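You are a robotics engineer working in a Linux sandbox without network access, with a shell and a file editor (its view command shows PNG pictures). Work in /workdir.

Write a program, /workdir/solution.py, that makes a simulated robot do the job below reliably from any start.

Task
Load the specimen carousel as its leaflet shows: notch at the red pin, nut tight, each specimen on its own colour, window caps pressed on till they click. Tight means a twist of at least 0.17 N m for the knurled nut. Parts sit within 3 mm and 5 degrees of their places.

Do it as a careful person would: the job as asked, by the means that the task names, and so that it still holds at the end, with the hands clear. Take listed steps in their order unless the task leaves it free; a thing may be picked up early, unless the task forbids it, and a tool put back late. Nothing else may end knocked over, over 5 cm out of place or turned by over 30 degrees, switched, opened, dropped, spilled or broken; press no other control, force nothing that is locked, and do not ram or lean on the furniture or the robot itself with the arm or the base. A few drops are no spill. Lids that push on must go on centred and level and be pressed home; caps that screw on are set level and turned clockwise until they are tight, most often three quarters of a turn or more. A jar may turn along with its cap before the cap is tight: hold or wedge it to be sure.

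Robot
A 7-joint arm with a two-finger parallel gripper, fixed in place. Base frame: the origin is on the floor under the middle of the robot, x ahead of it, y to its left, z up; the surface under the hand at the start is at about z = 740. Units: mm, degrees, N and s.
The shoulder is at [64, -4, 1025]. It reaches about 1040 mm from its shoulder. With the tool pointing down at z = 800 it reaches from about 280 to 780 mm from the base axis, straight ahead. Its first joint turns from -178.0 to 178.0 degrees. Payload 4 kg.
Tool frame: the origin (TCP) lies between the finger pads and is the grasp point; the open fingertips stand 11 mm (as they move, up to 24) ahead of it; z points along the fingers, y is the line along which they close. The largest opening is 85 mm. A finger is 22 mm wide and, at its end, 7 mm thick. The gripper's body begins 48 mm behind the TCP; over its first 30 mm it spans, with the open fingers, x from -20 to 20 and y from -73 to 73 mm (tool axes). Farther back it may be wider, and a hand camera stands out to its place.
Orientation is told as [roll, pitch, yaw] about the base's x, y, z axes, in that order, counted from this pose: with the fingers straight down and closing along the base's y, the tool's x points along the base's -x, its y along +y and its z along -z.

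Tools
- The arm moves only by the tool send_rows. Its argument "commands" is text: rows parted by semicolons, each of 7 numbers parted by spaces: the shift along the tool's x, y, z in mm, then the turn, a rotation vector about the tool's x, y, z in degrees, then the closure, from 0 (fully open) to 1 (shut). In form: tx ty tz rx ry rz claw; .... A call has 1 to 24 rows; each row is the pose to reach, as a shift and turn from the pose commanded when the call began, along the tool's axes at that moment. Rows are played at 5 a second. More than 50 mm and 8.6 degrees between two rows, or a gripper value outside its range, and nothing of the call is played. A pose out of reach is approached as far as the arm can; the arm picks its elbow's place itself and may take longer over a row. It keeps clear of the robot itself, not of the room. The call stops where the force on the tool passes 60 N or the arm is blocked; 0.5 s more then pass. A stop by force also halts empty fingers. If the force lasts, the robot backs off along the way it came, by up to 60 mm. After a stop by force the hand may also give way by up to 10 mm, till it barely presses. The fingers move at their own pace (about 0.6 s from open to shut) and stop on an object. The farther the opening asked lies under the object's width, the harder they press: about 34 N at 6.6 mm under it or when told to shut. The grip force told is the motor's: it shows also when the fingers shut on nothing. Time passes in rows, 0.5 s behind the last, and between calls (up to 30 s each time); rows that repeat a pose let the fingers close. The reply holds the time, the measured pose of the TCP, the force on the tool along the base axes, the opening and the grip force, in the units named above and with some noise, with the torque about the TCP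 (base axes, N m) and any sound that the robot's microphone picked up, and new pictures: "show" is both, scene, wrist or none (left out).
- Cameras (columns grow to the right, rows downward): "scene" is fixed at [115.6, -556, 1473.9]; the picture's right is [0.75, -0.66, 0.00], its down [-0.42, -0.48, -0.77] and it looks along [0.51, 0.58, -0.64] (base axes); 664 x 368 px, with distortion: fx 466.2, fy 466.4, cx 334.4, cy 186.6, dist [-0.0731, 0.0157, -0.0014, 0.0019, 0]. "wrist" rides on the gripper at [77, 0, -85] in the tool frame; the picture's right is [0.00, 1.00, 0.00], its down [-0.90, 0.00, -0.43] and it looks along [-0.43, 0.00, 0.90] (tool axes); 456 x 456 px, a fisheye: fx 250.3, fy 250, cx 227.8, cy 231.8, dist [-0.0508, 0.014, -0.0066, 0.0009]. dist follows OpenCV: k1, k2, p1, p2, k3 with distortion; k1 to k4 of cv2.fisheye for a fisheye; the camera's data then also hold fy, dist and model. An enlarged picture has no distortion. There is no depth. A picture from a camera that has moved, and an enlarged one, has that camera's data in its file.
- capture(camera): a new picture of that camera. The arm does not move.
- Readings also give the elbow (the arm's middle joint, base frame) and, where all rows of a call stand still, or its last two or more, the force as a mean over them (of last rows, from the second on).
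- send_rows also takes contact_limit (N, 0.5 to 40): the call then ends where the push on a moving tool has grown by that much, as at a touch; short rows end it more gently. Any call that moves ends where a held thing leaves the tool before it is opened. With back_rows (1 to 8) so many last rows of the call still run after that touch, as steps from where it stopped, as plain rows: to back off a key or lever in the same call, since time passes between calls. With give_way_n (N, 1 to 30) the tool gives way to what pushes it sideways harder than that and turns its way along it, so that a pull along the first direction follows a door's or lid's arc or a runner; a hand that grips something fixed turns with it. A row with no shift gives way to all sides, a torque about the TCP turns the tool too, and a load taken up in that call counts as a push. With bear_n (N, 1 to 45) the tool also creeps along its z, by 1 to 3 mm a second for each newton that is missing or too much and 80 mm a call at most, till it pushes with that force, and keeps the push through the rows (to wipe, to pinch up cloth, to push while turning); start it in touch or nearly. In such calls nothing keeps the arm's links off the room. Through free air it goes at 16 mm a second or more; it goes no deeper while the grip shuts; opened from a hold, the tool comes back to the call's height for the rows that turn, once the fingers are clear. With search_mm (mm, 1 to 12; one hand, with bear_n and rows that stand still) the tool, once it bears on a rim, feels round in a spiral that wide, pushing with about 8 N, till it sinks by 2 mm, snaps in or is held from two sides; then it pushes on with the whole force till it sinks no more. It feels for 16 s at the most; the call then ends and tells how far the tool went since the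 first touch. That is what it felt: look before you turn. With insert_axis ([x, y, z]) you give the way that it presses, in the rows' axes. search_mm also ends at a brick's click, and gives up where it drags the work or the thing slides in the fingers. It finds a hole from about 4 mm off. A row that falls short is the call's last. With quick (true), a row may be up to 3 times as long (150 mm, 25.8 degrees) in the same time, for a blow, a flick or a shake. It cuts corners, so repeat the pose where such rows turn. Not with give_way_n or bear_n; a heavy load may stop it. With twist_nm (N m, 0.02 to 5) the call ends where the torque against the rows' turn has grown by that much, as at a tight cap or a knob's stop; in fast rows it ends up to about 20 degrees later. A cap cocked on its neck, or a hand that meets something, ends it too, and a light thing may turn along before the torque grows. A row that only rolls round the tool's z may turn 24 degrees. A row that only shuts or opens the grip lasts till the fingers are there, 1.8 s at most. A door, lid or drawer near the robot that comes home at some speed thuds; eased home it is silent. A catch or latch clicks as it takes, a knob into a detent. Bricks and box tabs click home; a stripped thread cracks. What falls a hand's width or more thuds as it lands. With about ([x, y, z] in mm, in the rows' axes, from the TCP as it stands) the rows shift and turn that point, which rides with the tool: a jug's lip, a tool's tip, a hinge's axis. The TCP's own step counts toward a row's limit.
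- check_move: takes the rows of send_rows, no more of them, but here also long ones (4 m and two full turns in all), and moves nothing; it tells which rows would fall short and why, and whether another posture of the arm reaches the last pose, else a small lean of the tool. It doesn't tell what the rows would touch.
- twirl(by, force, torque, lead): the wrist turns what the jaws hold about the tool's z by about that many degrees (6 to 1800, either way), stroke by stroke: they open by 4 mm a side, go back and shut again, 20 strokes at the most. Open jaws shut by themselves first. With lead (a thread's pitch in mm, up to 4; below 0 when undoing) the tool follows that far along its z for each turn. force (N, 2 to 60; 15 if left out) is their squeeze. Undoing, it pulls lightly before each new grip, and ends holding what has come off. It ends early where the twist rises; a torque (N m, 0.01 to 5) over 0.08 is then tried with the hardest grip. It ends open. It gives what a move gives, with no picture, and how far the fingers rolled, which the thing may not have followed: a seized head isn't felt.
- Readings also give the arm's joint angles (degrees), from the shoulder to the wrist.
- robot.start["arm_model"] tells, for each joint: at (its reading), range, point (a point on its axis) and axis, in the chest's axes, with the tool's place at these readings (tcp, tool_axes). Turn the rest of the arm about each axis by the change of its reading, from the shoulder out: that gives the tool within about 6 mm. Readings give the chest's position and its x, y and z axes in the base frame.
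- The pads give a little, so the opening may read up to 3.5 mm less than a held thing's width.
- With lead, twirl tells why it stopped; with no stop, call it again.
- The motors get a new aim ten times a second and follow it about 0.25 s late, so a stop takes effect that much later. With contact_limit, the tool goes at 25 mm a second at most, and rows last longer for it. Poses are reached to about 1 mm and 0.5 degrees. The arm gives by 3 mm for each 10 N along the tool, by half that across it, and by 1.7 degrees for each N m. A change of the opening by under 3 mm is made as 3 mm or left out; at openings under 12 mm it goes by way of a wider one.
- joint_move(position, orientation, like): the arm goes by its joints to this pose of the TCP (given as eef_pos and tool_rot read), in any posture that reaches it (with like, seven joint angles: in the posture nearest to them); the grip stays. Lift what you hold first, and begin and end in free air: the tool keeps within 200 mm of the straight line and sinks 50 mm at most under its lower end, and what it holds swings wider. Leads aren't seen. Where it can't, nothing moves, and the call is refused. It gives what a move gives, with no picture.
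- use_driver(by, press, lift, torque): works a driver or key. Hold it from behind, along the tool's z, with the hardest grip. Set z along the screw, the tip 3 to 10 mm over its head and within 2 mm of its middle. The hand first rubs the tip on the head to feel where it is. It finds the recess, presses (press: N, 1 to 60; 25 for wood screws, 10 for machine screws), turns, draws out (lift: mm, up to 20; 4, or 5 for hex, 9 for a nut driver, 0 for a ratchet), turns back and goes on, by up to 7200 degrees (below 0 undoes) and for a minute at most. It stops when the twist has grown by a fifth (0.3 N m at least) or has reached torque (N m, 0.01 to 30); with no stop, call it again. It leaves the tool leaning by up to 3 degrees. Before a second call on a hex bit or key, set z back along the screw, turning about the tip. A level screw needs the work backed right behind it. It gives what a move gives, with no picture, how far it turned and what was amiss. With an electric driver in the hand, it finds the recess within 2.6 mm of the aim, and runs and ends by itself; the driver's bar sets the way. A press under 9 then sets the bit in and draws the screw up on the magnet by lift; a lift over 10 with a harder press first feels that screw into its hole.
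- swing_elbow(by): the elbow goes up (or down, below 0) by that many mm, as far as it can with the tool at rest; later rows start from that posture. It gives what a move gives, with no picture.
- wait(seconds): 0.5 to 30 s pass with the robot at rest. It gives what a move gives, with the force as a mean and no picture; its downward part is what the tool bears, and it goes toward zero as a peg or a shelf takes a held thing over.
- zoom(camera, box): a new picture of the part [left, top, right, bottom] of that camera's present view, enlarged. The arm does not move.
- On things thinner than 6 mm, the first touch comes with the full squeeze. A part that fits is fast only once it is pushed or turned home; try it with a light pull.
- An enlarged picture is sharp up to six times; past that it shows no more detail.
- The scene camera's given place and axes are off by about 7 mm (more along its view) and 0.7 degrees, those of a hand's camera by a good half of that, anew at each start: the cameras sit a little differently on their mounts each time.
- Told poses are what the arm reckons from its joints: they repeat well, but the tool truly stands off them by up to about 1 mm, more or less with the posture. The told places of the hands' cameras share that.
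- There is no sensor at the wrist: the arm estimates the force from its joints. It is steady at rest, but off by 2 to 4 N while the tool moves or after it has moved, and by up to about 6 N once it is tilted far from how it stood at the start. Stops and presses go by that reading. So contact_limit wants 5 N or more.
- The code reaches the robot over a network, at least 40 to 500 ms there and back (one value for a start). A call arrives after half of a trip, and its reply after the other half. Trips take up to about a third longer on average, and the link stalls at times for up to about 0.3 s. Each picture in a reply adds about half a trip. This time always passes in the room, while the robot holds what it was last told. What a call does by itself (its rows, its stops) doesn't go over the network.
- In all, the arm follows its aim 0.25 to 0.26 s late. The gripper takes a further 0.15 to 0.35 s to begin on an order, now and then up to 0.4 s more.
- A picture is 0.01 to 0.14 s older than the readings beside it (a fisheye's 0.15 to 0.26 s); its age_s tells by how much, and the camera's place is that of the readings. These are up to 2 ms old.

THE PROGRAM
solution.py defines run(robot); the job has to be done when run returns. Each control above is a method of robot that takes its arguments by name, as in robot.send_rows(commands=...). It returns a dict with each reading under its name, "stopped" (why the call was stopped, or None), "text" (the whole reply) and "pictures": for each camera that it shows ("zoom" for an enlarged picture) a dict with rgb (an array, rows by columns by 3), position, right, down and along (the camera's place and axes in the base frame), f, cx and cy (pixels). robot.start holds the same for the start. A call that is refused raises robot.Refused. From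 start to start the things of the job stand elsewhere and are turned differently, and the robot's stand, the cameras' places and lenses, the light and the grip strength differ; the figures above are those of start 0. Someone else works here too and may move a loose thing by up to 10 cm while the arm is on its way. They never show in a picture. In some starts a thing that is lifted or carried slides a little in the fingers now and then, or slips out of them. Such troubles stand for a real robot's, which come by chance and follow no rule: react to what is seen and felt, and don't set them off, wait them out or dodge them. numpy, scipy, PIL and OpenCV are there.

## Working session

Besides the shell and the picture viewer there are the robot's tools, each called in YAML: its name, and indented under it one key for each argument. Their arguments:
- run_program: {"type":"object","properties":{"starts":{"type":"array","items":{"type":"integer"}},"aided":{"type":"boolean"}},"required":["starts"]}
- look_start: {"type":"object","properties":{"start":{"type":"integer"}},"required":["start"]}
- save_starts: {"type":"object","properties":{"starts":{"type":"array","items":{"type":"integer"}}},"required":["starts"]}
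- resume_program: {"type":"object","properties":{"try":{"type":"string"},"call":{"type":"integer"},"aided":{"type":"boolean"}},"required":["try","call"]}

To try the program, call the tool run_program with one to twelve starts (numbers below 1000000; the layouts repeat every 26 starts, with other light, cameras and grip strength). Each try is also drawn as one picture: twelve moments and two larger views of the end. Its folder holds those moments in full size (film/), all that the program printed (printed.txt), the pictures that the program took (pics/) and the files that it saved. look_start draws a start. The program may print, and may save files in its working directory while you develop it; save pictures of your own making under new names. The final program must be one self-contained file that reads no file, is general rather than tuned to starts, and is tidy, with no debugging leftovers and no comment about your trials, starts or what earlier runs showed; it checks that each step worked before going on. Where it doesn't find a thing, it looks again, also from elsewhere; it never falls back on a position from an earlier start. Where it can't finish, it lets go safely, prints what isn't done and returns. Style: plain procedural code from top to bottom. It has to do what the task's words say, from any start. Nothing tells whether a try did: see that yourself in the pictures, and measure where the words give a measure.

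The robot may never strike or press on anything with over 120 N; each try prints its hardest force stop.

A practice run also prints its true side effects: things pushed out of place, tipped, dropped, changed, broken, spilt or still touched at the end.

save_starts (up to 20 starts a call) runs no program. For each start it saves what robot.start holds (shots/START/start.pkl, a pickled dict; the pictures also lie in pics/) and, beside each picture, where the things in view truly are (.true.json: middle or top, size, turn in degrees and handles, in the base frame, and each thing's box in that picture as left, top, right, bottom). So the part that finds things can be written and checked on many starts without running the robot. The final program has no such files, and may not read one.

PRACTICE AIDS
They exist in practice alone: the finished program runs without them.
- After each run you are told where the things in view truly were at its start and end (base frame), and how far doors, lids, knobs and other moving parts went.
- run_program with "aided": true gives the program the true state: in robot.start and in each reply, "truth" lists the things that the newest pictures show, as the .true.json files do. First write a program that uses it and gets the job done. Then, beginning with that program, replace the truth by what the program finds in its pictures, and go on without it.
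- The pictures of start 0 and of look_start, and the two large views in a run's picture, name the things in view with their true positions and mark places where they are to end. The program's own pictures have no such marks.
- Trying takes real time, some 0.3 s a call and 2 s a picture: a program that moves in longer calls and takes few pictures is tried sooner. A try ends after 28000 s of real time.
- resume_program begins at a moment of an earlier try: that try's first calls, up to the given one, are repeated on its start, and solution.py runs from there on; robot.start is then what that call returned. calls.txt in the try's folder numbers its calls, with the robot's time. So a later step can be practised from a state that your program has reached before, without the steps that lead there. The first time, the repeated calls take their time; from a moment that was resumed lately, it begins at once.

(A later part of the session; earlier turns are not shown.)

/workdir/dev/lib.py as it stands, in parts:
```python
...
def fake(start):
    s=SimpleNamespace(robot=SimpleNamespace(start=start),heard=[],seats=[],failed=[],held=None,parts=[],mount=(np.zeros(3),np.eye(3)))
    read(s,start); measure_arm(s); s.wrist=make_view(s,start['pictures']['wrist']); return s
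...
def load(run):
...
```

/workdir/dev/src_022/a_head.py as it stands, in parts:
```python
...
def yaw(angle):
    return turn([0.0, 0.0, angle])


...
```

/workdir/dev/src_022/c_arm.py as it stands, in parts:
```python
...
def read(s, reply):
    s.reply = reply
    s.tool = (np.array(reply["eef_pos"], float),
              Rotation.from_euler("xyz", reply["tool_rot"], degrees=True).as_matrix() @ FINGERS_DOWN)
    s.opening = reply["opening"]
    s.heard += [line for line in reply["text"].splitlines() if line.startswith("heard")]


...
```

run_program:
  starts: [16,17,18,19,20,21,22,23,24,25]

```text
start 16: the program ran to its end; ended at 864 s after 350 calls; force stops 0; side effects: none; picture: runs/023_start16/film.png
truly, at the start (base frame, mm): carousel plate middle [704.0, 315.0, 762.0], turned -65.0 degrees; polished mount middle [503.0, 316.0, 749.0], turned 63.0 degrees; polished mount middle [496.0, 407.0, 749.0], turned 9.0 degrees; polished mount middle [528.0, 247.0, 761.0], turned -164.0 degrees; tall stub middle [492.0, -129.0, 749.0], turned 168.0 degrees; tall stub middle [627.0, -38.0, 761.0], turned -141.0 degrees; tall stub middle [612.0, -240.0, 749.0], turned -115.0 degrees; tall stub middle [610.0, -139.0, 761.0], turned -99.0 degrees; tall stub middle [502.0, -185.0, 749.0], turned -23.0 degrees; tall stub middle [819.0, 154.0, 749.0], turned 101.0 degrees; knurled nut middle [760.0, 133.0, 760.0], turned -126.0 degrees; window cap middle [752.0, 59.0, 762.0], turned 111.0 degrees; window cap middle [727.0, -73.0, 762.0], turned 41.0 degrees; window cap middle [744.0, -195.0, 762.0], turned -78.0 degrees
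truly, at the end (base frame, mm): carousel plate middle [653.0, 100.0, 790.0], turned -89.0 degrees; polished mount middle [613.0, 99.0, 794.0], turned 74.0 degrees; polished mount middle [673.0, 66.0, 794.0], turned -13.0 degrees; polished mount middle [672.0, 135.0, 794.0], turned 172.0 degrees; tall stub middle [620.0, 66.0, 795.0], turned 129.0 degrees; tall stub middle [642.0, 54.0, 795.0], turned 170.0 degrees; tall stub middle [695.0, 90.0, 795.0], turned -30.0 degrees; tall stub middle [694.0, 112.0, 795.0], turned -128.0 degrees; tall stub middle [640.0, 147.0, 795.0], turned -17.0 degrees; tall stub middle [619.0, 134.0, 795.0], turned 151.0 degrees; knurled nut middle [653.0, 100.0, 809.0], turned 28.0 degrees; window cap middle [672.0, 135.0, 795.0], turned 41.0 degrees; window cap middle [674.0, 66.0, 795.0], turned 122.0 degrees; window cap middle [613.0, 100.0, 795.0], turned -17.0 degrees; loading stand middle [653.0, 100.0, 781.0], turned -90.0 degrees; carousel kit board middle [652.0, 100.0, 750.0], turned -90.0 degrees
The carousel is loaded.

start 17: the program ran to its end; ended at 1062 s after 373 calls; force stops 0; side effects: none; picture: runs/023_start17/film.png
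truly, at the start (base frame, mm): carousel plate middle [685.0, -310.0, 762.0], turned -110.0 degrees; polished mount middle [573.0, -138.0, 749.0], turned -54.0 degrees; polished mount middle [487.0, -215.0, 749.0], turned -42.0 degrees; polished mount middle [624.0, -192.0, 761.0], turned -135.0 degrees; tall stub middle [264.0, -442.0, 749.0], turned 11.0 degrees; tall stub middle [528.0, -557.0, 761.0], turned 71.0 degrees; tall stub middle [237.0, -620.0, 749.0], turned -77.0 degrees; tall stub middle [251.0, -652.0, 749.0], turned 94.0 degrees; tall stub middle [255.0, -516.0, 761.0], turned 69.0 degrees; tall stub middle [366.0, -508.0, 761.0], turned -170.0 degrees; knurled nut middle [629.0, -438.0, 760.0], turned -103.0 degrees; window cap middle [486.0, -571.0, 762.0], turned -134.0 degrees; window cap middle [391.0, -668.0, 762.0], turned 52.0 degrees; window cap middle [348.0, -714.0, 762.0], turned -93.0 degrees; loading stand middle [496.0, -426.0, 781.0], turned -135.0 degrees; carousel kit board middle [496.0, -426.0, 750.0], turned -135.0 degrees
truly, at the end (base frame, mm): carousel plate middle [497.0, -426.0, 790.0], turned -136.0 degrees; polished mount middle [469.0, -398.0, 794.0], turned -55.0 degrees; polished mount middle [486.0, -465.0, 794.0], turned -58.0 degrees; polished mount middle [536.0, -416.0, 794.0], turned -156.0 degrees; tall stub middle [449.0, -426.0, 795.0], turned -41.0 degrees; tall stub middle [455.0, -450.0, 795.0], turned -40.0 degrees; tall stub middle [518.0, -464.0, 795.0], turned 102.0 degrees; tall stub middle [534.0, -449.0, 795.0], turned 57.0 degrees; tall stub middle [521.0, -386.0, 795.0], turned 101.0 degrees; tall stub middle [498.0, -379.0, 795.0], turned -94.0 degrees; knurled nut middle [497.0, -426.0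, 809.0], turned -127.0 degrees; window cap middle [536.0, -417.0, 795.0], turned 149.0 degrees; window cap middle [486.0, -465.0, 795.0], turned 48.0 degrees; window cap middle [469.0, -398.0, 795.0], turned -69.0 degrees; loading stand middle [497.0, -426.0, 781.0], turned -135.0 degrees; carousel kit board middle [496.0, -426.0, 750.0], turned -135.0 degrees
The carousel is loaded.

start 18: the program ran to its end; ended at 996 s after 408 calls; force stops 0; side effects: none; picture: runs/023_start18/film.png
truly, at the start (base frame, mm): carousel plate middle [704.0, 165.0, 762.0], turned -65.0 degrees; polished mount middle [577.0, 140.0, 761.0], turned -90.0 degrees; polished mount middle [502.0, 98.0, 749.0], turned -105.0 degrees; polished mount middle [577.0, 205.0, 761.0], turned -90.0 degrees; tall stub middle [475.0, -272.0, 746.0], turned 89.0 degrees; tall stub middle [662.0, -168.0, 761.0], turned -154.0 degrees; tall stub middle [508.0, -358.0, 749.0], turned 122.0 degrees; tall stub middle [493.0, -317.0, 749.0], turned -169.0 degrees; tall stub middle [619.0, -354.0, 761.0], turned 76.0 degrees; tall stub middle [815.0, -24.0, 749.0], turned -23.0 degrees; knurled nut middle [748.0, 17.0, 760.0], turned -124.0 degrees; window cap middle [765.0, -157.0, 762.0], turned 179.0 degrees; window cap middle [750.0, -241.0, 762.0], turned -103.0 degrees; window cap middle [747.0, -336.0, 762.0], turned -78.0 degrees
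truly, at the end (base frame, mm): carousel plate middle [652.0, -51.0, 790.0], turned -91.0 degrees; polished mount middle [612.0, -50.0, 794.0], turned -108.0 degrees; polished mount middle [672.0, -86.0, 794.0], turned -110.0 degrees; polished mount middle [673.0, -16.0, 794.0], turned -81.0 degrees; tall stub middle [618.0, -84.0, 795.0], turned -124.0 degrees; tall stub middle [639.0, -97.0, 795.0], turned -141.0 degrees; tall stub middle [694.0, -63.0, 795.0], turned 31.0 degrees; tall stub middle [694.0, -40.0, 795.0], turned -170.0 degrees; tall stub middle [641.0, -4.0, 795.0], turned 101.0 degrees; tall stub middle [619.0, -16.0, 795.0], turned 37.0 degrees; knurled nut middle [652.0, -51.0, 809.0], turned -144.0 degrees; window cap middle [673.0, -16.0, 795.0], turned 126.0 degrees; window cap middle [672.0, -86.0, 795.0], turned -109.0 degrees; window cap middle [612.0, -50.0, 795.0], turned -60.0 degrees; loading stand middle [652.0, -51.0, 781.0], turned -90.0 degrees; carousel kit board middle [652.0, -50.0, 750.0], turned -90.0 degrees
The carousel is loaded.

start 19: the program ran to its end; ended at 897 s after 372 calls; force stops 0; side effects: none; picture: runs/023_start19/film.png
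truly, at the start (base frame, mm): carousel plate middle [704.0, 215.0, 762.0], turned -65.0 degrees; polished mount middle [504.0, 225.0, 749.0], turned 96.0 degrees; polished mount middle [562.0, 139.0, 761.0], turned -170.0 degrees; polished mount middle [577.0, 255.0, 761.0], turned -90.0 degrees; tall stub middle [528.0, -277.0, 761.0], turned -64.0 degrees; tall stub middle [619.0, -145.0, 761.0], turned -4.0 degrees; tall stub middle [481.0, -261.0, 749.0], turned -173.0 degrees; tall stub middle [480.0, -186.0, 749.0], turned 7.0 degrees; tall stub middle [623.0, -196.0, 761.0], turned 94.0 degrees; tall stub middle [542.0, -149.0, 761.0], turned -27.0 degrees; knurled nut middle [701.0, 81.0, 760.0], turned -26.0 degrees; window cap middle [703.0, -110.0, 762.0], turned -9.0 degrees; window cap middle [727.0, -185.0, 762.0], turned -90.0 degrees; window cap middle [751.0, -321.0, 757.0], turned -23.0 degrees; loading stand middle [652.0, 0.0, 781.0], turned -90.0 degrees; carousel kit board middle [652.0, 0.0, 750.0], turned -90.0 degrees
truly, at the end (base frame, mm): carousel plate middle [652.0, 0.0, 790.0], turned -91.0 degrees; polished mount middle [612.0, 1.0, 794.0], turned 95.0 degrees; polished mount middle [672.0, -36.0, 794.0], turned 169.0 degrees; polished mount middle [673.0, 34.0, 794.0], turned -111.0 degrees; tall stub middle [618.0, -34.0, 795.0], turned -95.0 degrees; tall stub middle [639.0, -47.0, 795.0], turned 6.0 degrees; tall stub middle [694.0, -12.0, 795.0], turned -90.0 degrees; tall stub middle [694.0, 10.0, 795.0], turned -4.0 degrees; tall stub middle [641.0, 47.0, 795.0], turned 53.0 degrees; tall stub middle [619.0, 34.0, 795.0], turned 47.0 degrees; knurled nut middle [652.0, 0.0, 809.0], turned -52.0 degrees; window cap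 middle [672.0, -35.0, 795.0], turned 69.0 degrees; window cap middle [673.0, 34.0, 795.0], turned -141.0 degrees; window cap middle [613.0, 1.0, 795.0], turned 80.0 degrees; loading stand middle [652.0, 0.0, 781.0], turned -91.0 degrees; carousel kit board middle [652.0, 0.0, 750.0], turned -90.0 degrees
The carousel is loaded.

start 20: the program ran to its end; ended at 3163 s after 996 calls; force stops 0; side effects: none; picture: runs/023_start20/film.png
truly, at the start (base frame, mm): carousel plate middle [704.0, 265.0, 762.0], turned -65.0 degrees; polished mount middle [577.0, 240.0, 761.0], turned -90.0 degrees; polished mount middle [502.0, 234.0, 749.0], turned -20.0 degrees; polished mount middle [577.0, 305.0, 761.0], turned -90.0 degrees; tall stub middle [488.0, -171.0, 749.0], turned 31.0 degrees; tall stub middle [823.0, 74.0, 749.0], turned -71.0 degrees; tall stub middle [548.0, -222.0, 761.0], turned 93.0 degrees; tall stub middle [459.0, -214.0, 749.0], turned 179.0 degrees; tall stub middle [575.0, -110.0, 761.0], turned 51.0 degrees; tall stub middle [724.0, 148.0, 761.0], turned 45.0 degrees; knurled nut middle [763.0, 142.0, 760.0], turned -131.0 degrees; window cap middle [775.0, -58.0, 762.0], turned 67.0 degrees; window cap middle [722.0, -147.0, 762.0], turned -87.0 degrees; window cap middle [731.0, -270.0, 758.0], turned -157.0 degrees; loading stand middle [652.0, 50.0, 781.0], turned -90.0 degrees; carousel kit board middle [652.0, 50.0, 750.0], turned -90.0 degrees
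truly, at the end (base frame, mm): carousel plate middle [653.0, 50.0, 790.0], turned -90.0 degrees; polished mount middle [613.0, 50.0, 794.0], turned -111.0 degrees; polished mount middle [672.0, 15.0, 794.0], turned -26.0 degrees; polished mount middle [673.0, 84.0, 794.0], turned -117.0 degrees; tall stub middle [619.0, 16.0, 795.0], turned -9.0 degrees; tall stub middle [640.0, 3.0, 795.0], turned -76.0 degrees; tall stub middle [694.0, 38.0, 795.0], turned 153.0 degrees; tall stub middle [682.0, 253.0, 761.0], turned -127.0 degrees; tall stub middle [641.0, 96.0, 795.0], turned 60.0 degrees; tall stub middle [619.0, 84.0, 795.0], turned 89.0 degrees; knurled nut middle [652.0, 50.0, 809.0], turned 25.0 degrees; window cap middle [673.0, 15.0, 795.0], turned 132.0 degrees; window cap middle [673.0, 84.0, 795.0], turned -147.0 degrees; window cap middle [613.0, 50.0, 795.0], turned -13.0 degrees; loading stand middle [652.0, 50.0, 781.0], turned -90.0 degrees; carousel kit board middle [652.0, 50.0, 750.0], turned -90.0 degrees
Not done: a stub is not in its seat, and the steps after it are left out

start 21: the program ran to its end; ended at 1001 s after 406 calls; force stops 0; side effects: none; picture: runs/023_start21/film.png
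truly, at the start (base frame, mm): carousel plate middle [704.0, 215.0, 762.0], turned -65.0 degrees; polished mount middle [536.0, 145.0, 761.0], turned 95.0 degrees; polished mount middle [577.0, 125.0, 761.0], turned -90.0 degrees; polished mount middle [577.0, 255.0, 761.0], turned -90.0 degrees; tall stub middle [544.0, -166.0, 761.0], turned 105.0 degrees; tall stub middle [779.0, -31.0, 761.0], turned -70.0 degrees; tall stub middle [541.0, -261.0, 761.0], turned -74.0 degrees; tall stub middle [595.0, -180.0, 761.0], turned -87.0 degrees; tall stub middle [613.0, -336.0, 749.0], turned 9.0 degrees; tall stub middle [757.0, 46.0, 761.0], turned -27.0 degrees; knurled nut middle [674.0, 94.0, 760.0], turned -105.0 degrees; window cap middle [727.0, -115.0, 762.0], turned -90.0 degrees; window cap middle [775.0, -279.0, 762.0], turned -131.0 degrees; window cap middle [704.0, -295.0, 762.0], turned -46.0 degrees; loading stand middle [652.0, 0.0, 781.0], turned -90.0 degrees; carousel kit board middle [652.0, 0.0, 750.0], turned -90.0 degrees
truly, at the end (base frame, mm): carousel plate middle [653.0, 0.0, 790.0], turned -91.0 degrees; polished mount middle [613.0, 1.0, 794.0], turned 79.0 degrees; polished mount middle [672.0, -35.0, 794.0], turned -137.0 degrees; polished mount middle [674.0, 34.0, 794.0], turned -87.0 degrees; tall stub middle [618.0, -33.0, 795.0], turned 8.0 degrees; tall stub middle [639.0, -47.0, 795.0], turned -71.0 degrees; tall stub middle [694.0, -12.0, 795.0], turned 15.0 degrees; tall stub middle [694.0, 10.0, 795.0], turned -109.0 degrees; tall stub middle [641.0, 46.0, 795.0], turned 28.0 degrees; tall stub middle [619.0, 34.0, 795.0], turned 22.0 degrees; knurled nut middle [652.0, 0.0, 809.0], turned -136.0 degrees; window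 cap middle [673.0, 34.0, 795.0], turned -147.0 degrees; window cap middle [672.0, -35.0, 795.0], turned -140.0 degrees; window cap middle [613.0, 1.0, 795.0], turned 22.0 degrees; loading stand middle [652.0, 0.0, 781.0], turned -90.0 degrees; carousel kit board middle [652.0, 0.0, 750.0], turned -90.0 degrees
The carousel is loaded.

start 22: the program ran to its end; ended at 971 s after 396 calls; force stops 0; side effects: none; picture: runs/023_start22/film.png
truly, at the start (base frame, mm): carousel plate middle [704.0, 215.0, 762.0], turned -65.0 degrees; polished mount middle [577.0, 190.0, 761.0], turned -90.0 degrees; polished mount middle [577.0, 125.0, 761.0], turned -90.0 degrees; polished mount middle [577.0, 255.0, 761.0], turned -90.0 degrees; tall stub middle [623.0, -342.0, 749.0], turned 139.0 degrees; tall stub middle [648.0, 78.0, 761.0], turned -16.0 degrees; tall stub middle [530.0, -283.0, 761.0], turned 21.0 degrees; tall stub middle [504.0, -342.0, 746.0], turned -23.0 degrees; tall stub middle [463.0, -171.0, 749.0], turned -35.0 degrees; tall stub middle [753.0, -32.0, 761.0], turned -119.0 degrees; knurled nut middle [765.0, 78.0, 760.0], turned -41.0 degrees; window cap middle [704.0, -148.0, 762.0], turned 88.0 degrees; window cap middle [727.0, -211.0, 762.0], turned 58.0 degrees; window cap middle [716.0, -296.0, 762.0], turned -47.0 degrees
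truly, at the end (base frame, mm): carousel plate middle [651.0, -1.0, 790.0], turned -90.0 degrees; polished mount middle [611.0, 0.0, 794.0], turned -109.0 degrees; polished mount middle [671.0, -36.0, 794.0], turned -109.0 degrees; polished mount middle [672.0, 33.0, 794.0], turned -85.0 degrees; tall stub middle [618.0, -35.0, 795.0], turned 109.0 degrees; tall stub middle [639.0, -47.0, 795.0], turned -101.0 degrees; tall stub middle [693.0, -12.0, 795.0], turned 86.0 degrees; tall stub middle [693.0, 10.0, 795.0], turned -95.0 degrees; tall stub middle [640.0, 46.0, 795.0], turned -5.0 degrees; tall stub middle [618.0, 33.0, 795.0], turned -60.0 degrees; knurled nut middle [652.0, -1.0, 809.0], turned -59.0 degrees; window cap middle [671.0, -36.0, 795.0], turned 170.0 degrees; window cap middle [672.0, 34.0, 795.0], turned 2.0 degrees; window cap middle [612.0, -1.0, 795.0], turned 22.0 degrees; loading stand middle [652.0, -1.0, 781.0], turned -90.0 degrees; carousel kit board middle [652.0, 0.0, 750.0], turned -90.0 degrees
The carousel is loaded.

start 23: the program ran to its end; ended at 3201 s after 1077 calls; force stops 0; side effects: none; picture: runs/023_start23/film.png
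truly, at the start (base frame, mm): carousel plate middle [704.0, 215.0, 762.0], turned -65.0 degrees; polished mount middle [577.0, 190.0, 761.0], turned -90.0 degrees; polished mount middle [486.0, 127.0, 752.0], turned -87.0 degrees; polished mount middle [502.0, 313.0, 749.0], turned 18.0 degrees; tall stub middle [627.0, -264.0, 761.0], turned 72.0 degrees; tall stub middle [578.0, -281.0, 761.0], turned -60.0 degrees; tall stub middle [631.0, -201.0, 761.0], turned -14.0 degrees; tall stub middle [548.0, -166.0, 761.0], turned 141.0 degrees; tall stub middle [499.0, -120.0, 749.0], turned -133.0 degrees; knurled nut middle [655.0, 99.0, 760.0], turned -36.0 degrees; window cap middle [752.0, -60.0, 762.0], turned 99.0 degrees; window cap middle [748.0, -186.0, 762.0], turned 82.0 degrees; window cap middle [739.0, -243.0, 762.0], turned 84.0 degrees
truly, at the end (base frame, mm): 
Not done: a stub is not in its seat, and the steps after it are left out

start 24: the program ran to its end; ended at 3088 s after 1021 calls; force stops 0; side effects: none; picture: runs/023_start24/film.png
truly, at the start (base frame, mm): carousel plate middle [704.0, 215.0, 762.0], turned -65.0 degrees; polished mount middle [528.0, 149.0, 761.0], turned -118.0 degrees; polished mount middle [577.0, 125.0, 761.0], turned -90.0 degrees; polished mount middle [503.0, 282.0, 754.0], turned 25.0 degrees; tall stub middle [638.0, -334.0, 749.0], turned 69.0 degrees; tall stub middle [817.0, -150.0, 749.0], turned 50.0 degrees; tall stub middle [545.0, -330.0, 749.0], turned 114.0 degrees; tall stub middle [472.0, -178.0, 749.0], turned -178.0 degrees; tall stub middle [601.0, -192.0, 761.0], turned -88.0 degrees; tall stub middle [777.0, 99.0, 761.0], turned -146.0 degrees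; knurled nut middle [722.0, 100.0, 760.0], turned -90.0 degrees; window cap middle [729.0, -103.0, 762.0], turned 146.0 degrees; window cap middle [709.0, -171.0, 762.0], turned -124.0 degrees; window cap middle [739.0, -319.0, 758.0], turned 154.0 degrees; loading stand middle [652.0, 0.0, 781.0], turned -90.0 degrees; carousel kit board middle [652.0, 0.0, 750.0], turned -90.0 degrees
truly, at the end (base frame, mm): carousel plate middle [653.0, 0.0, 790.0], turned -90.0 degrees; polished mount middle [613.0, 0.0, 794.0], turned -133.0 degrees; polished mount middle [673.0, -36.0, 794.0], turned -135.0 degrees; polished mount middle [673.0, 34.0, 794.0], turned -129.0 degrees; tall stub middle [619.0, -34.0, 795.0], turned 9.0 degrees; tall stub middle [640.0, -47.0, 795.0], turned 54.0 degrees; tall stub middle [681.0, 202.0, 761.0], turned 99.0 degrees; tall stub middle [695.0, 10.0, 795.0], turned 172.0 degrees; tall stub middle [641.0, 46.0, 795.0], turned -68.0 degrees; tall stub middle [619.0, 33.0, 795.0], turned -96.0 degrees; knurled nut middle [653.0, 0.0, 809.0], turned -119.0 degrees; window cap middle [673.0, 34.0, 795.0], turned 88.0 degrees; window cap middle [673.0, -35.0, 795.0], turned -39.0 degrees; window cap middle [613.0, 0.0, 795.0], turned -75.0 degrees; loading stand middle [653.0, 0.0, 781.0], turned -90.0 degrees; carousel kit board middle [652.0, 0.0, 750.0], turned -90.0 degrees
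Not done: a stub is not in its seat, and the steps after it are left out

start 25: the program ran to its end; ended at 907 s after 351 calls; force stops 0; side effects: none; picture: runs/023_start25/film.png
truly, at the start (base frame, mm): carousel plate middle [685.0, -310.0, 762.0], turned -110.0 degrees; polished mount middle [600.0, -111.0, 749.0], turned -161.0 degrees; polished mount middle [553.0, -279.0, 761.0], turned -177.0 degrees; polished mount middle [624.0, -192.0, 761.0], turned -135.0 degrees; tall stub middle [245.0, -595.0, 761.0], turned -69.0 degrees; tall stub middle [545.0, -613.0, 749.0], turned -127.0 degrees; tall stub middle [252.0, -492.0, 761.0], turned 65.0 degrees; tall stub middle [237.0, -652.0, 749.0], turned 120.0 degrees; tall stub middle [306.0, -592.0, 761.0], turned 150.0 degrees; tall stub middle [426.0, -535.0, 761.0], turned -83.0 degrees; knurled nut middle [578.0, -368.0, 760.0], turned 50.0 degrees; window cap middle [468.0, -581.0, 762.0], turned 83.0 degrees; window cap middle [382.0, -622.0, 762.0], turned 139.0 degrees; window cap middle [409.0, -680.0, 762.0], turned -50.0 degrees
truly, at the end (base frame, mm): carousel plate middle [497.0, -426.0, 790.0], turned -136.0 degrees; polished mount middle [470.0, -397.0, 794.0], turned -162.0 degrees; polished mount middle [486.0, -464.0, 794.0], turned 136.0 degrees; polished mount middle [536.0, -417.0, 794.0], turned -156.0 degrees; tall stub middle [449.0, -425.0, 795.0], turned -95.0 degrees; tall stub middle [455.0, -449.0, 795.0], turned -155.0 degrees; tall stub middle [518.0, -464.0, 795.0], turned 143.0 degrees; tall stub middle [534.0, -449.0, 795.0], turned 113.0 degrees; tall stub middle [522.0, -385.0, 795.0], turned 168.0 degrees; tall stub middle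 [498.0, -378.0, 795.0], turned -20.0 degrees; knurled nut middle [497.0, -426.0, 809.0], turned -16.0 degrees; window cap middle [536.0, -417.0, 795.0], turned 27.0 degrees; window cap middle [470.0, -397.0, 795.0], turned -152.0 degrees; window cap middle [486.0, -465.0, 795.0], turned -56.0 degrees; loading stand middle [497.0, -426.0, 781.0], turned -135.0 degrees; carousel kit board middle [496.0, -426.0, 750.0], turned -135.0 degrees
The carousel is loaded.
```

```bash
cd /workdir; ls runs/023_start20 runs/023_start20/film; ls runs/023_start20/pics | wc -l; head -c 1500 runs/023_start20/calls.txt
```

```text
runs/023_start20:
calls.txt
film
film.png
pics
printed.txt
solution.py

runs/023_start20/film:
00_0s.png
01_73s.png
02_125s.png
03_212s.png
04_395s.png
05_645s.png
06_1020s.png
07_1394s.png
08_1718s.png
09_2176s.png
10_2607s.png
11_3163s.png
584
1 1.7 s send_rows
2 10.3 s joint_move
3 12.4 s send_rows
4 12.7 s zoom
5 15.9 s send_rows
6 16.2 s zoom
7 19.1 s send_rows
8 19.4 s zoom
9 22.7 s send_rows
10 23.1 s zoom
11 26.3 s send_rows
12 26.7 s zoom
13 29.7 s send_rows
14 30.1 s zoom
15 35.4 s send_rows
16 35.8 s zoom
17 38.5 s send_rows
18 38.9 s zoom
19 44.8 s send_rows
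20 46.0 s send_rows
21 46.3 s zoom
22 52.3 s send_rows
23 52.8 s zoom
24 56.3 s send_rows
25 56.6 s zoom
26 73.0 s send_rows
27 73.3 s zoom
28 77.2 s send_rows
29 77.5 s zoom
30 82.4 s send_rows
31 82.7 s zoom
32 86.2 s send_rows
33 86.5 s zoom
34 90.7 s send_rows
35 91.1 s zoom
36 94.6 s send_rows
37 94.9 s zoom
38 99.8 s send_rows
39 100.1 s zoom
40 103.6 s send_rows
41 103.9 s zoom
42 108.2 s send_rows
43 108.5 s zoom
44 111.4 s send_rows
45 111.8 s zoom
46 116.5 s send_rows
47 116.9 s zoom
48 120.0 s send_rows
49 120.3 s zoom
50 124.6 s send_rows
51 124.9 s zoom
52 127.6 s send_rows
53 127.9 s zoom
54 132.8 s send_rows
55 133.2 s zoom
56 136.7 s send_rows
57 137.0 s zoom
58 141.0 s send_rows
59 141.3 s zoom
60 144.8 s send_rows
61 145.2 s zoom
62 150.4 s send_rows
63 150.8 s zoom
64 154.3 s send_rows
65 154.6 s zoom
66 160.9 s send_rows
67 161.2 s zoom
68 165.3 s send_rows
69 165.7 s zoom
70 172.3 s send_rows
71 172.7 s zoom
72 178.6 s send_rows
73 179.8 s send_rows
74 180.1 s zoom
75 184.2 s send_rows
76 184.6 s zoom
77 188.0 s send_rows
78 188.4 s zoom
79 193.0 s send_rows
80 193.3 s zoom
81 196.8 s send_rows
82 197.1 s zoom
83 201.0 s send_rows
```

View /workdir/runs/023_start20/film.png

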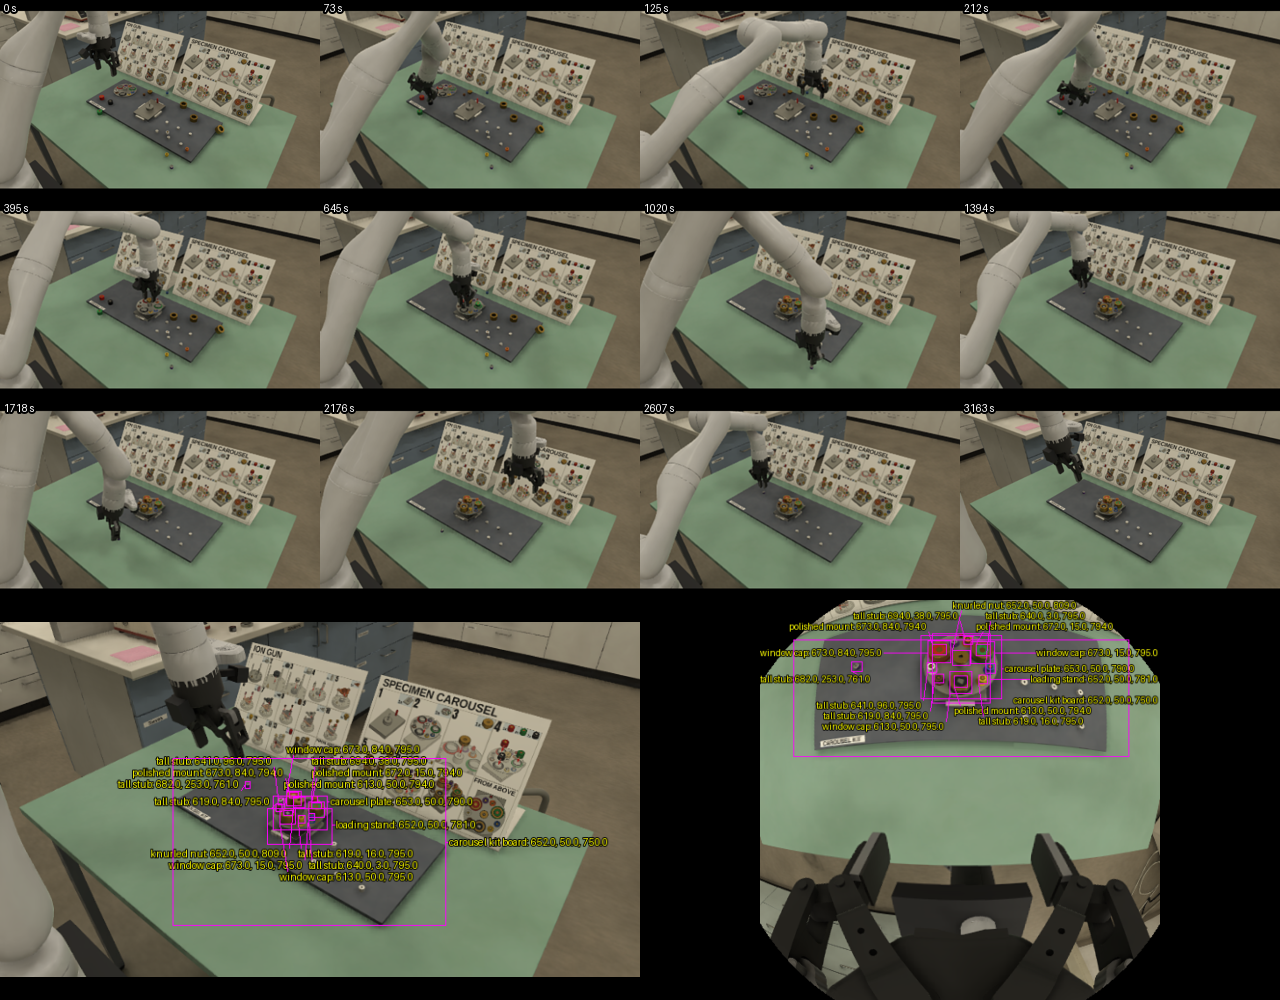

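View /workdir/runs/023_start23/film.png

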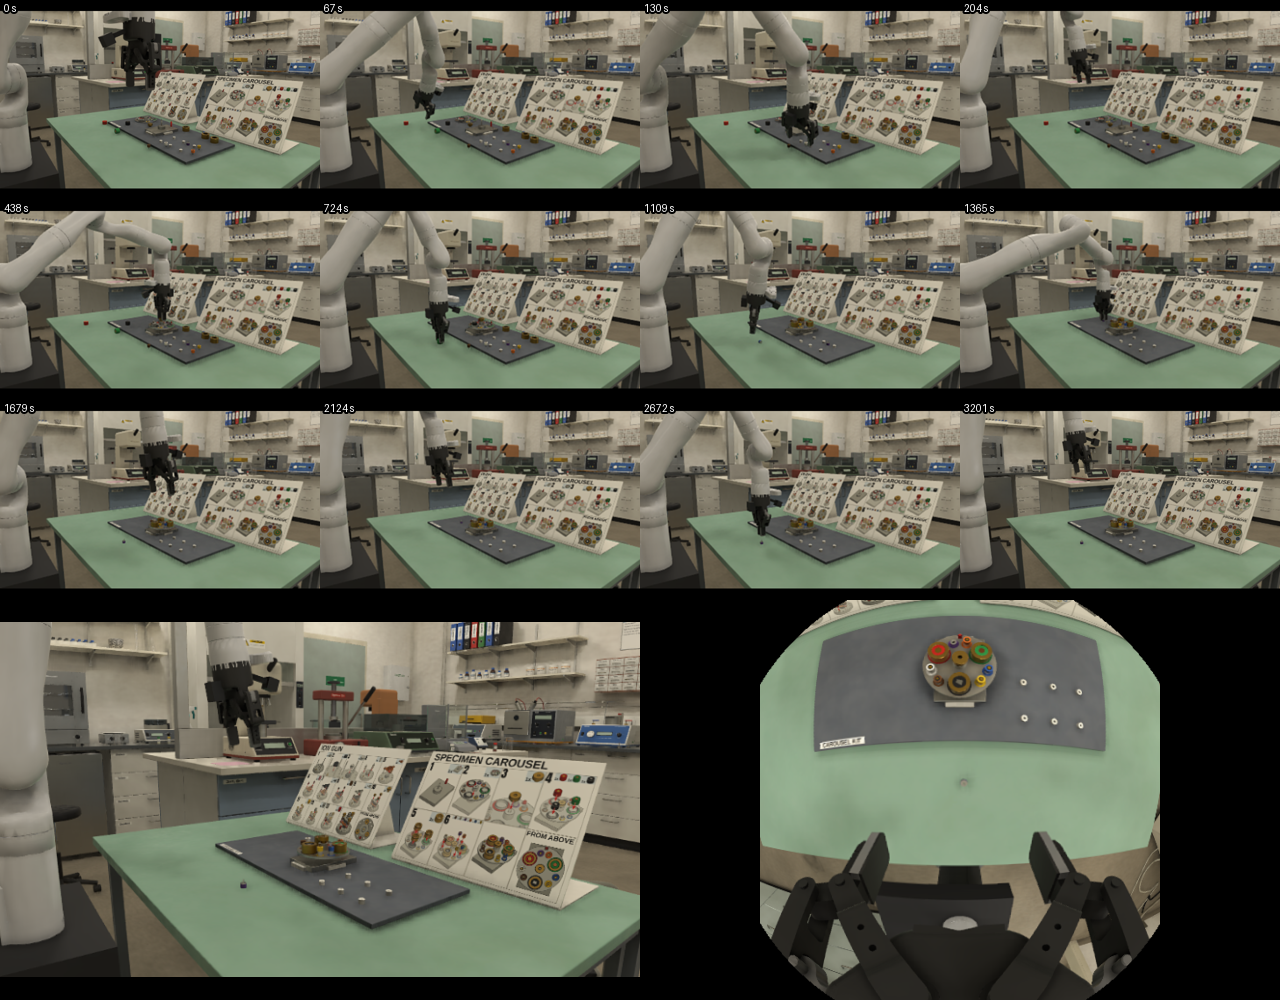

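View /workdir/runs/023_start24/film.png

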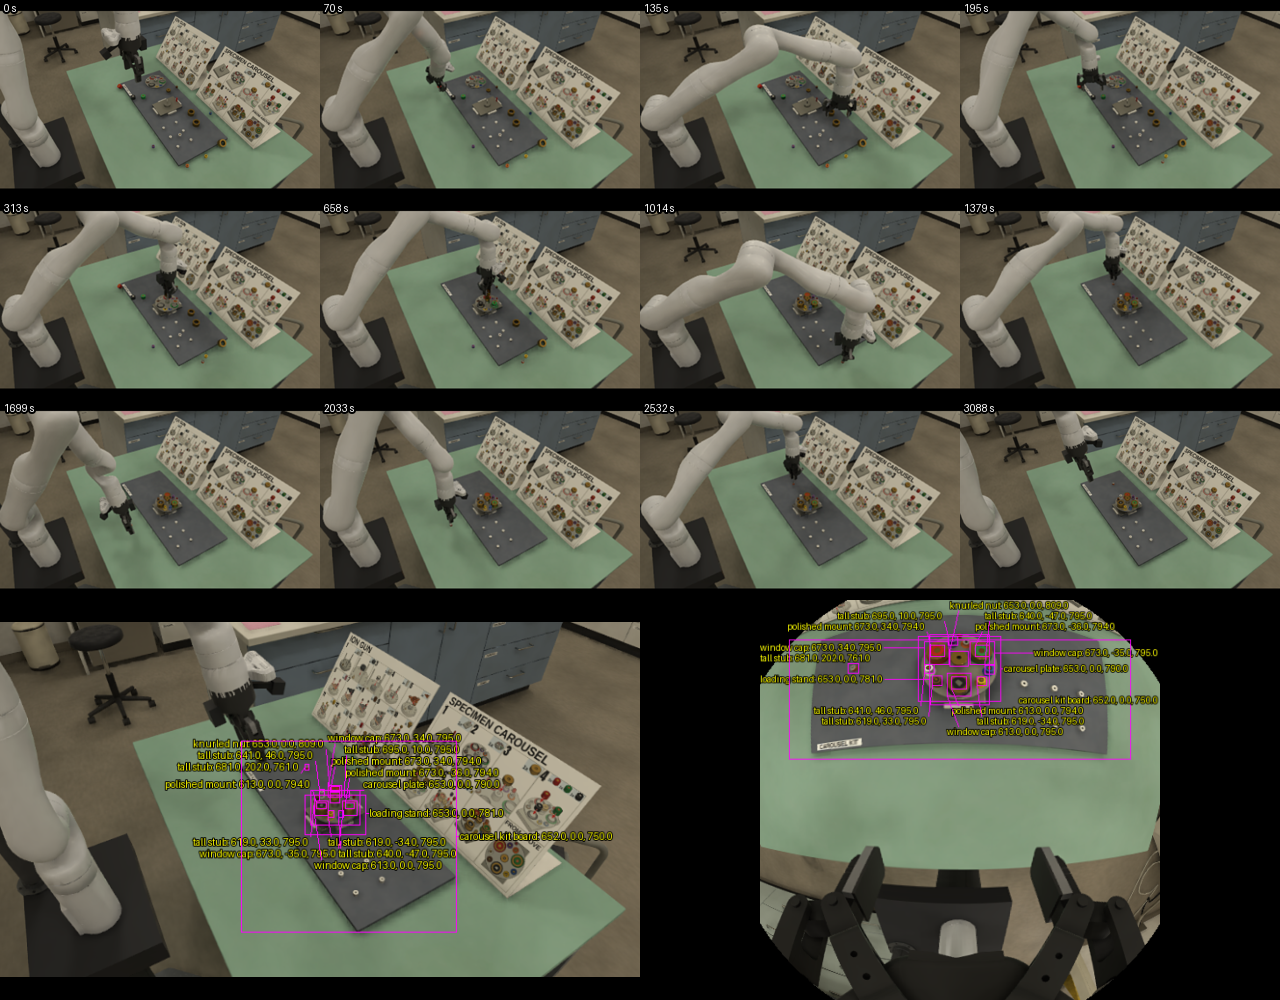

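```bash
cd /workdir && cat dev/t_plan.py dev/lib.py dev/mkres.py; cat dev/task_w.py; ls runs; ls runs/018_start26
```

```text
exec(open('/workdir/dev/lib.py').read())
K={'polished mount':MOUNT,'knurled nut':NUT,'tall stub':STUB,'window cap':CAP,'carousel plate':PLATE}
rng=np.random.default_rng(0)
for st in map(int,sys.argv[1:]):
    s=fake(pickle.load(open(f'/workdir/shots/{st}/start.pkl','rb')))
    T={}
    for f in glob.glob(f'/workdir/shots/{st}/pics/*.true.json'):
        for t in json.load(open(f))['things']: T[(t['name'],tuple(t['centre']))]=t
    P=[t for t in T.values() if t['name']=='carousel plate'][0]
    a=P['yaw']+65; s.board=s.stand=(np.array(P['centre'])-yaw(a)@[52,215,10],yaw(a)); s.leaflets=np.full(len(MAP_Y),175.0)
    s.parts=[]
    for t in T.values():
        if t['name'] in K:
            k=K[t['name']]
            h=a-90 if k is CAP else rng.uniform(0,360)
            axes=yaw(a+25) if k is PLATE else yaw(h)@turn([0,t['tilt'],0])
            p=SimpleNamespace(kind=k,pose=pose_about(k,np.array(t['centre'],float),axes),seated=False)
            if t['tilt'] in (0,90,180): p.pose=raised(p.pose,-height_over_floor(s,k,p.pose))
            s.parts.append(p)
    car=chain(s.stand,(PLATE_SEAT*UP,np.eye(3)))
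    seats={'plate':[(0,0,0)],'nut':[(0,0,21)],'mount':[(*w,5) for w in WELLS],'cap':[(*w,5) for w in WELLS],'stub':[(*w,6) for w in SOCKETS]}
    print('start',st)
    for k in KINDS:
        for part,at in zip([p for p in s.parts if p.kind is k],seats[k.name]):
            for n in range(5):
                t0=time.time()
                cost,*plan=next_move(s,part,part.pose,chain(car,(np.array(at,float),np.eye(3))))
                if not plan[0]: print('  ',k.name,'NO PLAN',inward(s.board,part.pose[0]),tilt_of(part.pose),round(time.time()-t0,1)); break
                hold,pose,goal=plan
                A,B=chain(part.pose,hold),chain(pose,hold)
                maps=np.array([grown(relief(s,part),m) for m in (1,2,3,4)])
                cl=[is_clear(s,maps,hand_points(k.width+2*g),stacked([q])).sum() for q,g in((A,5),(B,2.5))]
                x,_,z=inward(hold,np.mean(k.band)*UP)
                if cost>4.5 or tilt_of(part.pose)>5: print(f"   {k.name:6} {cost:4.1f} tilt {tilt_of(part.pose):3.0f} pitch {angle_between(hold[1][:,2],-UP):3.0f} across {x:4.1f} depth {fingertip(k.width)-z:4.1f} lean {angle_between(A[1][:,2],-UP):2.0f}/{angle_between(B[1][:,2],-UP):2.0f} strain {strain(s,A):.1f}/{strain(s,B):.1f} room {cl[0]}/{cl[1]} j7 {posture(s,A)[6]:4.0f}/{posture(s,B)[6]:4.0f}",'seat' if goal.final else f'park {tilt_of(goal.pose):.0f} drop {goal.drop}',round(time.time()-t0,1))
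                part.pose=raised(pose,-goal.drop)
                if goal.final: break
import glob,pickle,json,sys,time
for _f in sorted(glob.glob('/workdir/src/*.py')): exec(compile(open(_f).read(),_f,'exec'))
def fake(start):
    s=SimpleNamespace(robot=SimpleNamespace(start=start),heard=[],seats=[],failed=[],held=None,parts=[],mount=(np.zeros(3),np.eye(3)))
    read(s,start); measure_arm(s); s.wrist=make_view(s,start['pictures']['wrist']); return s
def load8(st):
    d=pickle.load(open(f'/workdir/runs/008_start{st}/log.pkl','rb'))
    s=fake(pickle.load(open(f'/workdir/shots/{st}/start.pkl','rb')))
    for _,v,_ in d['log']: v.smooth=v.maps=None; hide(s,v,finger_solids(v))
    return s,d
def overlay(s,v,items,size=300,text=''):
    k=size/v.rgb.shape[0]; im=cv2.resize(v.rgb,None,fx=k,fy=k,interpolation=cv2.INTER_AREA if k<1 else cv2.INTER_CUBIC)[:,:,::-1].copy()
    for shape,pose in items:
        for x,y in np.round((outline(s,v,shape,pose)[1]+.5)*k-.5).astype(int): im[y,x]=(255,255,0)
    cv2.putText(im,text,(3,14),0,0.45,(0,255,255),1)
    return im
def montage(ims,out,cols=6):
    ims=list(ims)
    while len(ims)%cols: ims.append(ims[0]*0)
    cv2.imwrite('/workdir/pics/'+out+'.png',np.vstack([np.hstack(ims[i:i+cols]) for i in range(0,len(ims),cols)]))
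np.set_printoptions(precision=2,suppress=True,linewidth=160)

def load(run):
    d=pickle.load(open(f'/workdir/runs/{run}/log.pkl','rb'))
    s=fake(pickle.load(open(f'/workdir/shots/0/start.pkl','rb')))
    s.views={}
    for k,x in d.items():
        if k!='views': setattr(s,k,x)
    for v in d['views']:
        v.rgb=cv2.imdecode(v.rgb,1); hide(s,v,finger_solids(v)); s.views[v.n]=v
    return s
def mkpart(kind,pose,seated=False): return SimpleNamespace(kind=kind,pose=pose,tones=np.zeros(len(kind.colours)),hold=None,gap=4.5,seated=seated)
def seat_all(s,upto):
    s.seats=make_seats(PLATE,[(0,0)],0.0,[0])+make_seats(NUT,[(0,0)],NUT_SEAT,[0])+make_seats(MOUNT,WELLS,WELL_SEAT,range(3))+make_seats(CAP,WELLS,WELL_SEAT,range(3))+make_seats(STUB,SOCKETS,SOCKET_SEAT,range(6))
    s.parts=[]
    for i,seat in enumerate(s.seats):
        if i in upto:
            p=mkpart(seat.kind,None); s.parts.append(p); occupy(s,seat,p)
# mkres.py RUN "filled indices" [extra files]: build a solution that resumes with that run's state
import sys,pickle,subprocess,numpy as np
d=pickle.load(open(f'/workdir/runs/{sys.argv[1]}/log.pkl','rb'))
st=pickle.load(open('/workdir/shots/0/start.pkl','rb'))
S={k:(tuple(np.asarray(y).tolist() for y in d[k]) if isinstance(d[k],tuple) else np.asarray(d[k]).round(3).tolist()) for k in ("mount","board","stand","gain","leaflets","carousel")}
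open('/workdir/dev/_state.py','w').write(f"\n_STATE={S}\n_FILLED={sys.argv[2]}\n_MODEL={ {k:st[k] for k in ('arm_model','chest position')} }\n")
subprocess.run(['python','/workdir/dev/build.py','/workdir/dev/dbg.py','/workdir/dev/_state.py','/workdir/dev/resume.py']+sys.argv[3:])
def load_carousel(s):
    for k, x in _STATE.items(): setattr(s, k, (np.array(x[0]), np.array(x[1])) if isinstance(x, tuple) else np.array(x, np.float32 if k == "gain" else float))
    _D.s = s; s.claw = 1.0 if s.opening < 36 and s.reply["finger_force"] > 10 else 1 - s.opening / 85
    print(s.reply["joint angles"]); straighten(s); print(s.reply["joint angles"]); return ["test"]
    pose = (outward(s.board, [-200, 0, REST_Z - s.board[0][2]]), tool_axes(bearing(s.board[1][:, 0]), 10))
    def attempt(pose):
        orientation = Rotation.from_matrix(pose[1] @ FINGERS_DOWN).as_euler("xyz", degrees=True)
        try: read(s, s.robot.joint_move(position=pose[0].tolist(), orientation=orientation.tolist(), like=posture(s, pose).round(1).tolist())); s.aim = s.tool; print("ok", s.reply["joint angles"]); return True
        except s.robot.Refused as e: print(e)
    attempt(pose)
    read(s, s.robot.swing_elbow(by=300)); s.aim = s.tool; print(s.reply["joint angles"])
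    attempt(pose) or print(glide(s, between(s, s.aim, pose)), s.reply["joint angles"]) or attempt(pose)
    return ["test"]
002_start1
003_start0
004_start0
005_start0
006_start0
007_start0
008_start0
008_start1
008_start12
008_start3
008_start5
008_start6
008_start7
008_start9
009_start1
009_start10
009_start11
009_start5
010_start5
011_start0
011_start12
011_start3
011_start6
011_start7
011_start9
012_start2
012_start35
012_start4
012_start8
013_start35
014_start35
015_start28
015_start30
015_start34
015_start37
016_start13
016_start14
016_start15
017_start15
018_start26
018_start27
018_start29
018_start31
018_start32
018_start33
018_start36
018_start38
019_start29
020_start29
021_start29
022_start39
022_start40
022_start41
022_start59
022_start60
023_start16
023_start17
023_start18
023_start19
023_start20
023_start21
023_start22
023_start23
023_start24
023_start25
calls.txt
film
film.png
log.pkl
pics
printed.txt
solution.py
trace.txt
```

save_starts:
  starts: [13,14,15,16,17,18,19,20,21,22,23,24,25]

```text
shots/13: start.pkl, pics/000_scene.true.json, pics/000_wrist.true.json
shots/14: start.pkl, pics/000_scene.true.json, pics/000_wrist.true.json
shots/15: start.pkl, pics/000_scene.true.json, pics/000_wrist.true.json
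shots/16: start.pkl, pics/000_scene.true.json, pics/000_wrist.true.json
shots/17: start.pkl, pics/000_scene.true.json, pics/000_wrist.true.json
shots/18: start.pkl, pics/000_scene.true.json, pics/000_wrist.true.json
shots/19: start.pkl, pics/000_scene.true.json, pics/000_wrist.true.json
shots/20: start.pkl, pics/000_scene.true.json, pics/000_wrist.true.json
shots/21: start.pkl, pics/000_scene.true.json, pics/000_wrist.true.json
shots/22: start.pkl, pics/000_scene.true.json, pics/000_wrist.true.json
shots/23: start.pkl, pics/000_scene.true.json, pics/000_wrist.true.json
shots/24: start.pkl, pics/000_scene.true.json, pics/000_wrist.true.json
shots/25: start.pkl, pics/000_scene.true.json, pics/000_wrist.true.json
```

```bash
cd /workdir && cat > dev/t_sh.py <<'E'
exec(open('/workdir/dev/lib.py').read())
for st in range(26):
    s=fake(pickle.load(open(f'/workdir/shots/{st}/start.pkl','rb')))
    T={}
    for f in glob.glob(f'/workdir/shots/{st}/pics/*.true.json'):
        for t in json.load(open(f))['things']: T[(t['name'],tuple(t['centre']))]=t
    P=[t for t in T.values() if t['name']=='carousel plate'][0]
    a=P['yaw']+65; b=np.array(P['centre'])-yaw(a)@[52,215,10]
    stubs=[t['tilt'] for t in T.values() if t['name']=='tall stub']
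    print(st,'shoulder',s.shoulder,'board',b,a,'dist',np.linalg.norm((b-s.shoulder)[:2]).round(),'reach',round(s.reach),round(s.hand),stubs)
E
python dev/t_sh.py
```

```text
0 shoulder [  60.    -0.1 1024.8] board [652.  50. 752.] 0.0 dist 594.0 reach 726 310 [180, 0, 0, 0, 0, 0]
1 shoulder [  59.9    0.1 1024.7] board [652.  50. 752.] 0.0 dist 594.0 reach 726 310 [0, 0, 0, 0, 0, 0]
2 shoulder [  59.9    0.  1024.7] board [652.   0. 752.] 0.0 dist 592.0 reach 726 310 [0, 0, 0, 0, 0, 0]
3 shoulder [  60.1   -0.1 1024.6] board [652.  50. 752.] 0.0 dist 594.0 reach 726 310 [0, 0, 0, 0, 0, 0]
4 shoulder [  60.     0.  1024.7] board [652. -50. 752.] 0.0 dist 594.0 reach 726 310 [0, 0, 0, 0, 0, 0]
5 shoulder [  60.3    0.  1024.8] board [652.   0. 752.] 0.0 dist 592.0 reach 726 310 [0, 0, 0, 0, 0, 0]
6 shoulder [  60.1    0.1 1024.9] board [652. 100. 752.] 0.0 dist 600.0 reach 726 310 [0, 0, 0, 0, 0, 0]
7 shoulder [  59.9    0.1 1024.9] board [ 496.2  -425.26  752.  ] -45.0 dist 609.0 reach 726 310 [0, 0, 0, 0, 0, 0]
8 shoulder [  59.9    0.  1024.8] board [652.   0. 752.] 0.0 dist 592.0 reach 726 310 [0, 0, 0, 0, 0, 0]
9 shoulder [  60.1    0.  1024.9] board [652.   0. 752.] 0.0 dist 592.0 reach 726 310 [90, 0, 0, 0, 0, 0]
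10 shoulder [  59.9    0.1 1024.9] board [ 496.2  -425.26  752.  ] -45.0 dist 609.0 reach 726 310 [0, 0, 0, 0, 0, 0]
11 shoulder [  60.2   -0.1 1024.7] board [652.  50. 752.] 0.0 dist 594.0 reach 726 310 [0, 0, 0, 0, 0, 0]
12 shoulder [  60.     0.  1024.8] board [702.  50. 752.] 0.0 dist 644.0 reach 726 310 [0, 0, 0, 0, 0, 0]
13 shoulder [  60.     0.1 1024.8] board [652. 100. 752.] 0.0 dist 600.0 reach 726 310 [0, 0, 0, 0, 0, 0]
14 shoulder [  60.     0.  1024.7] board [652.  50. 752.] 0.0 dist 594.0 reach 726 310 [0, 90, 0, 0, 180, 0]
15 shoulder [  60.2    0.  1024.6] board [652. 150. 752.] 0.0 dist 611.0 reach 726 310 [0, 0, 90, 0, 0, 0]
16 shoulder [  60.1    0.2 1024.7] board [652. 100. 752.] 0.0 dist 600.0 reach 726 310 [0, 0, 0, 0, 0, 0]
17 shoulder [  60.2    0.1 1024.9] board [ 496.2  -425.26  752.  ] -45.0 dist 609.0 reach 726 310 [0, 0, 0, 0, 0, 0]
18 shoulder [  60.     0.  1024.7] board [652. -50. 752.] 0.0 dist 594.0 reach 726 310 [90, 0, 0, 0, 0, 0]
19 shoulder [  60.2    0.1 1024.8] board [652.   0. 752.] 0.0 dist 592.0 reach 726 310 [0, 0, 0, 0, 0, 0]
20 shoulder [  60.    0. 1025.] board [652.  50. 752.] 0.0 dist 594.0 reach 726 310 [0, 0, 0, 180, 0, 0]
21 shoulder [  60.    -0.1 1024.8] board [652.   0. 752.] 0.0 dist 592.0 reach 726 310 [0, 0, 0, 0, 0, 0]
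22 shoulder [  60.     0.  1024.8] board [652.   0. 752.] 0.0 dist 592.0 reach 726 310 [0, 0, 0, 90, 0, 0]
23 shoulder [  59.9    0.1 1024.8] board [652.   0. 752.] 0.0 dist 592.0 reach 726 310 [0, 0, 180, 0, 0]
24 shoulder [  60.2   -0.1 1024.9] board [652.   0. 752.] 0.0 dist 592.0 reach 726 310 [0, 0, 0, 0, 0, 0]
25 shoulder [  59.9   -0.1 1024.9] board [ 496.2  -425.26  752.  ] -45.0 dist 609.0 reach 726 310 [0, 0, 0, 0, 0, 0]
```

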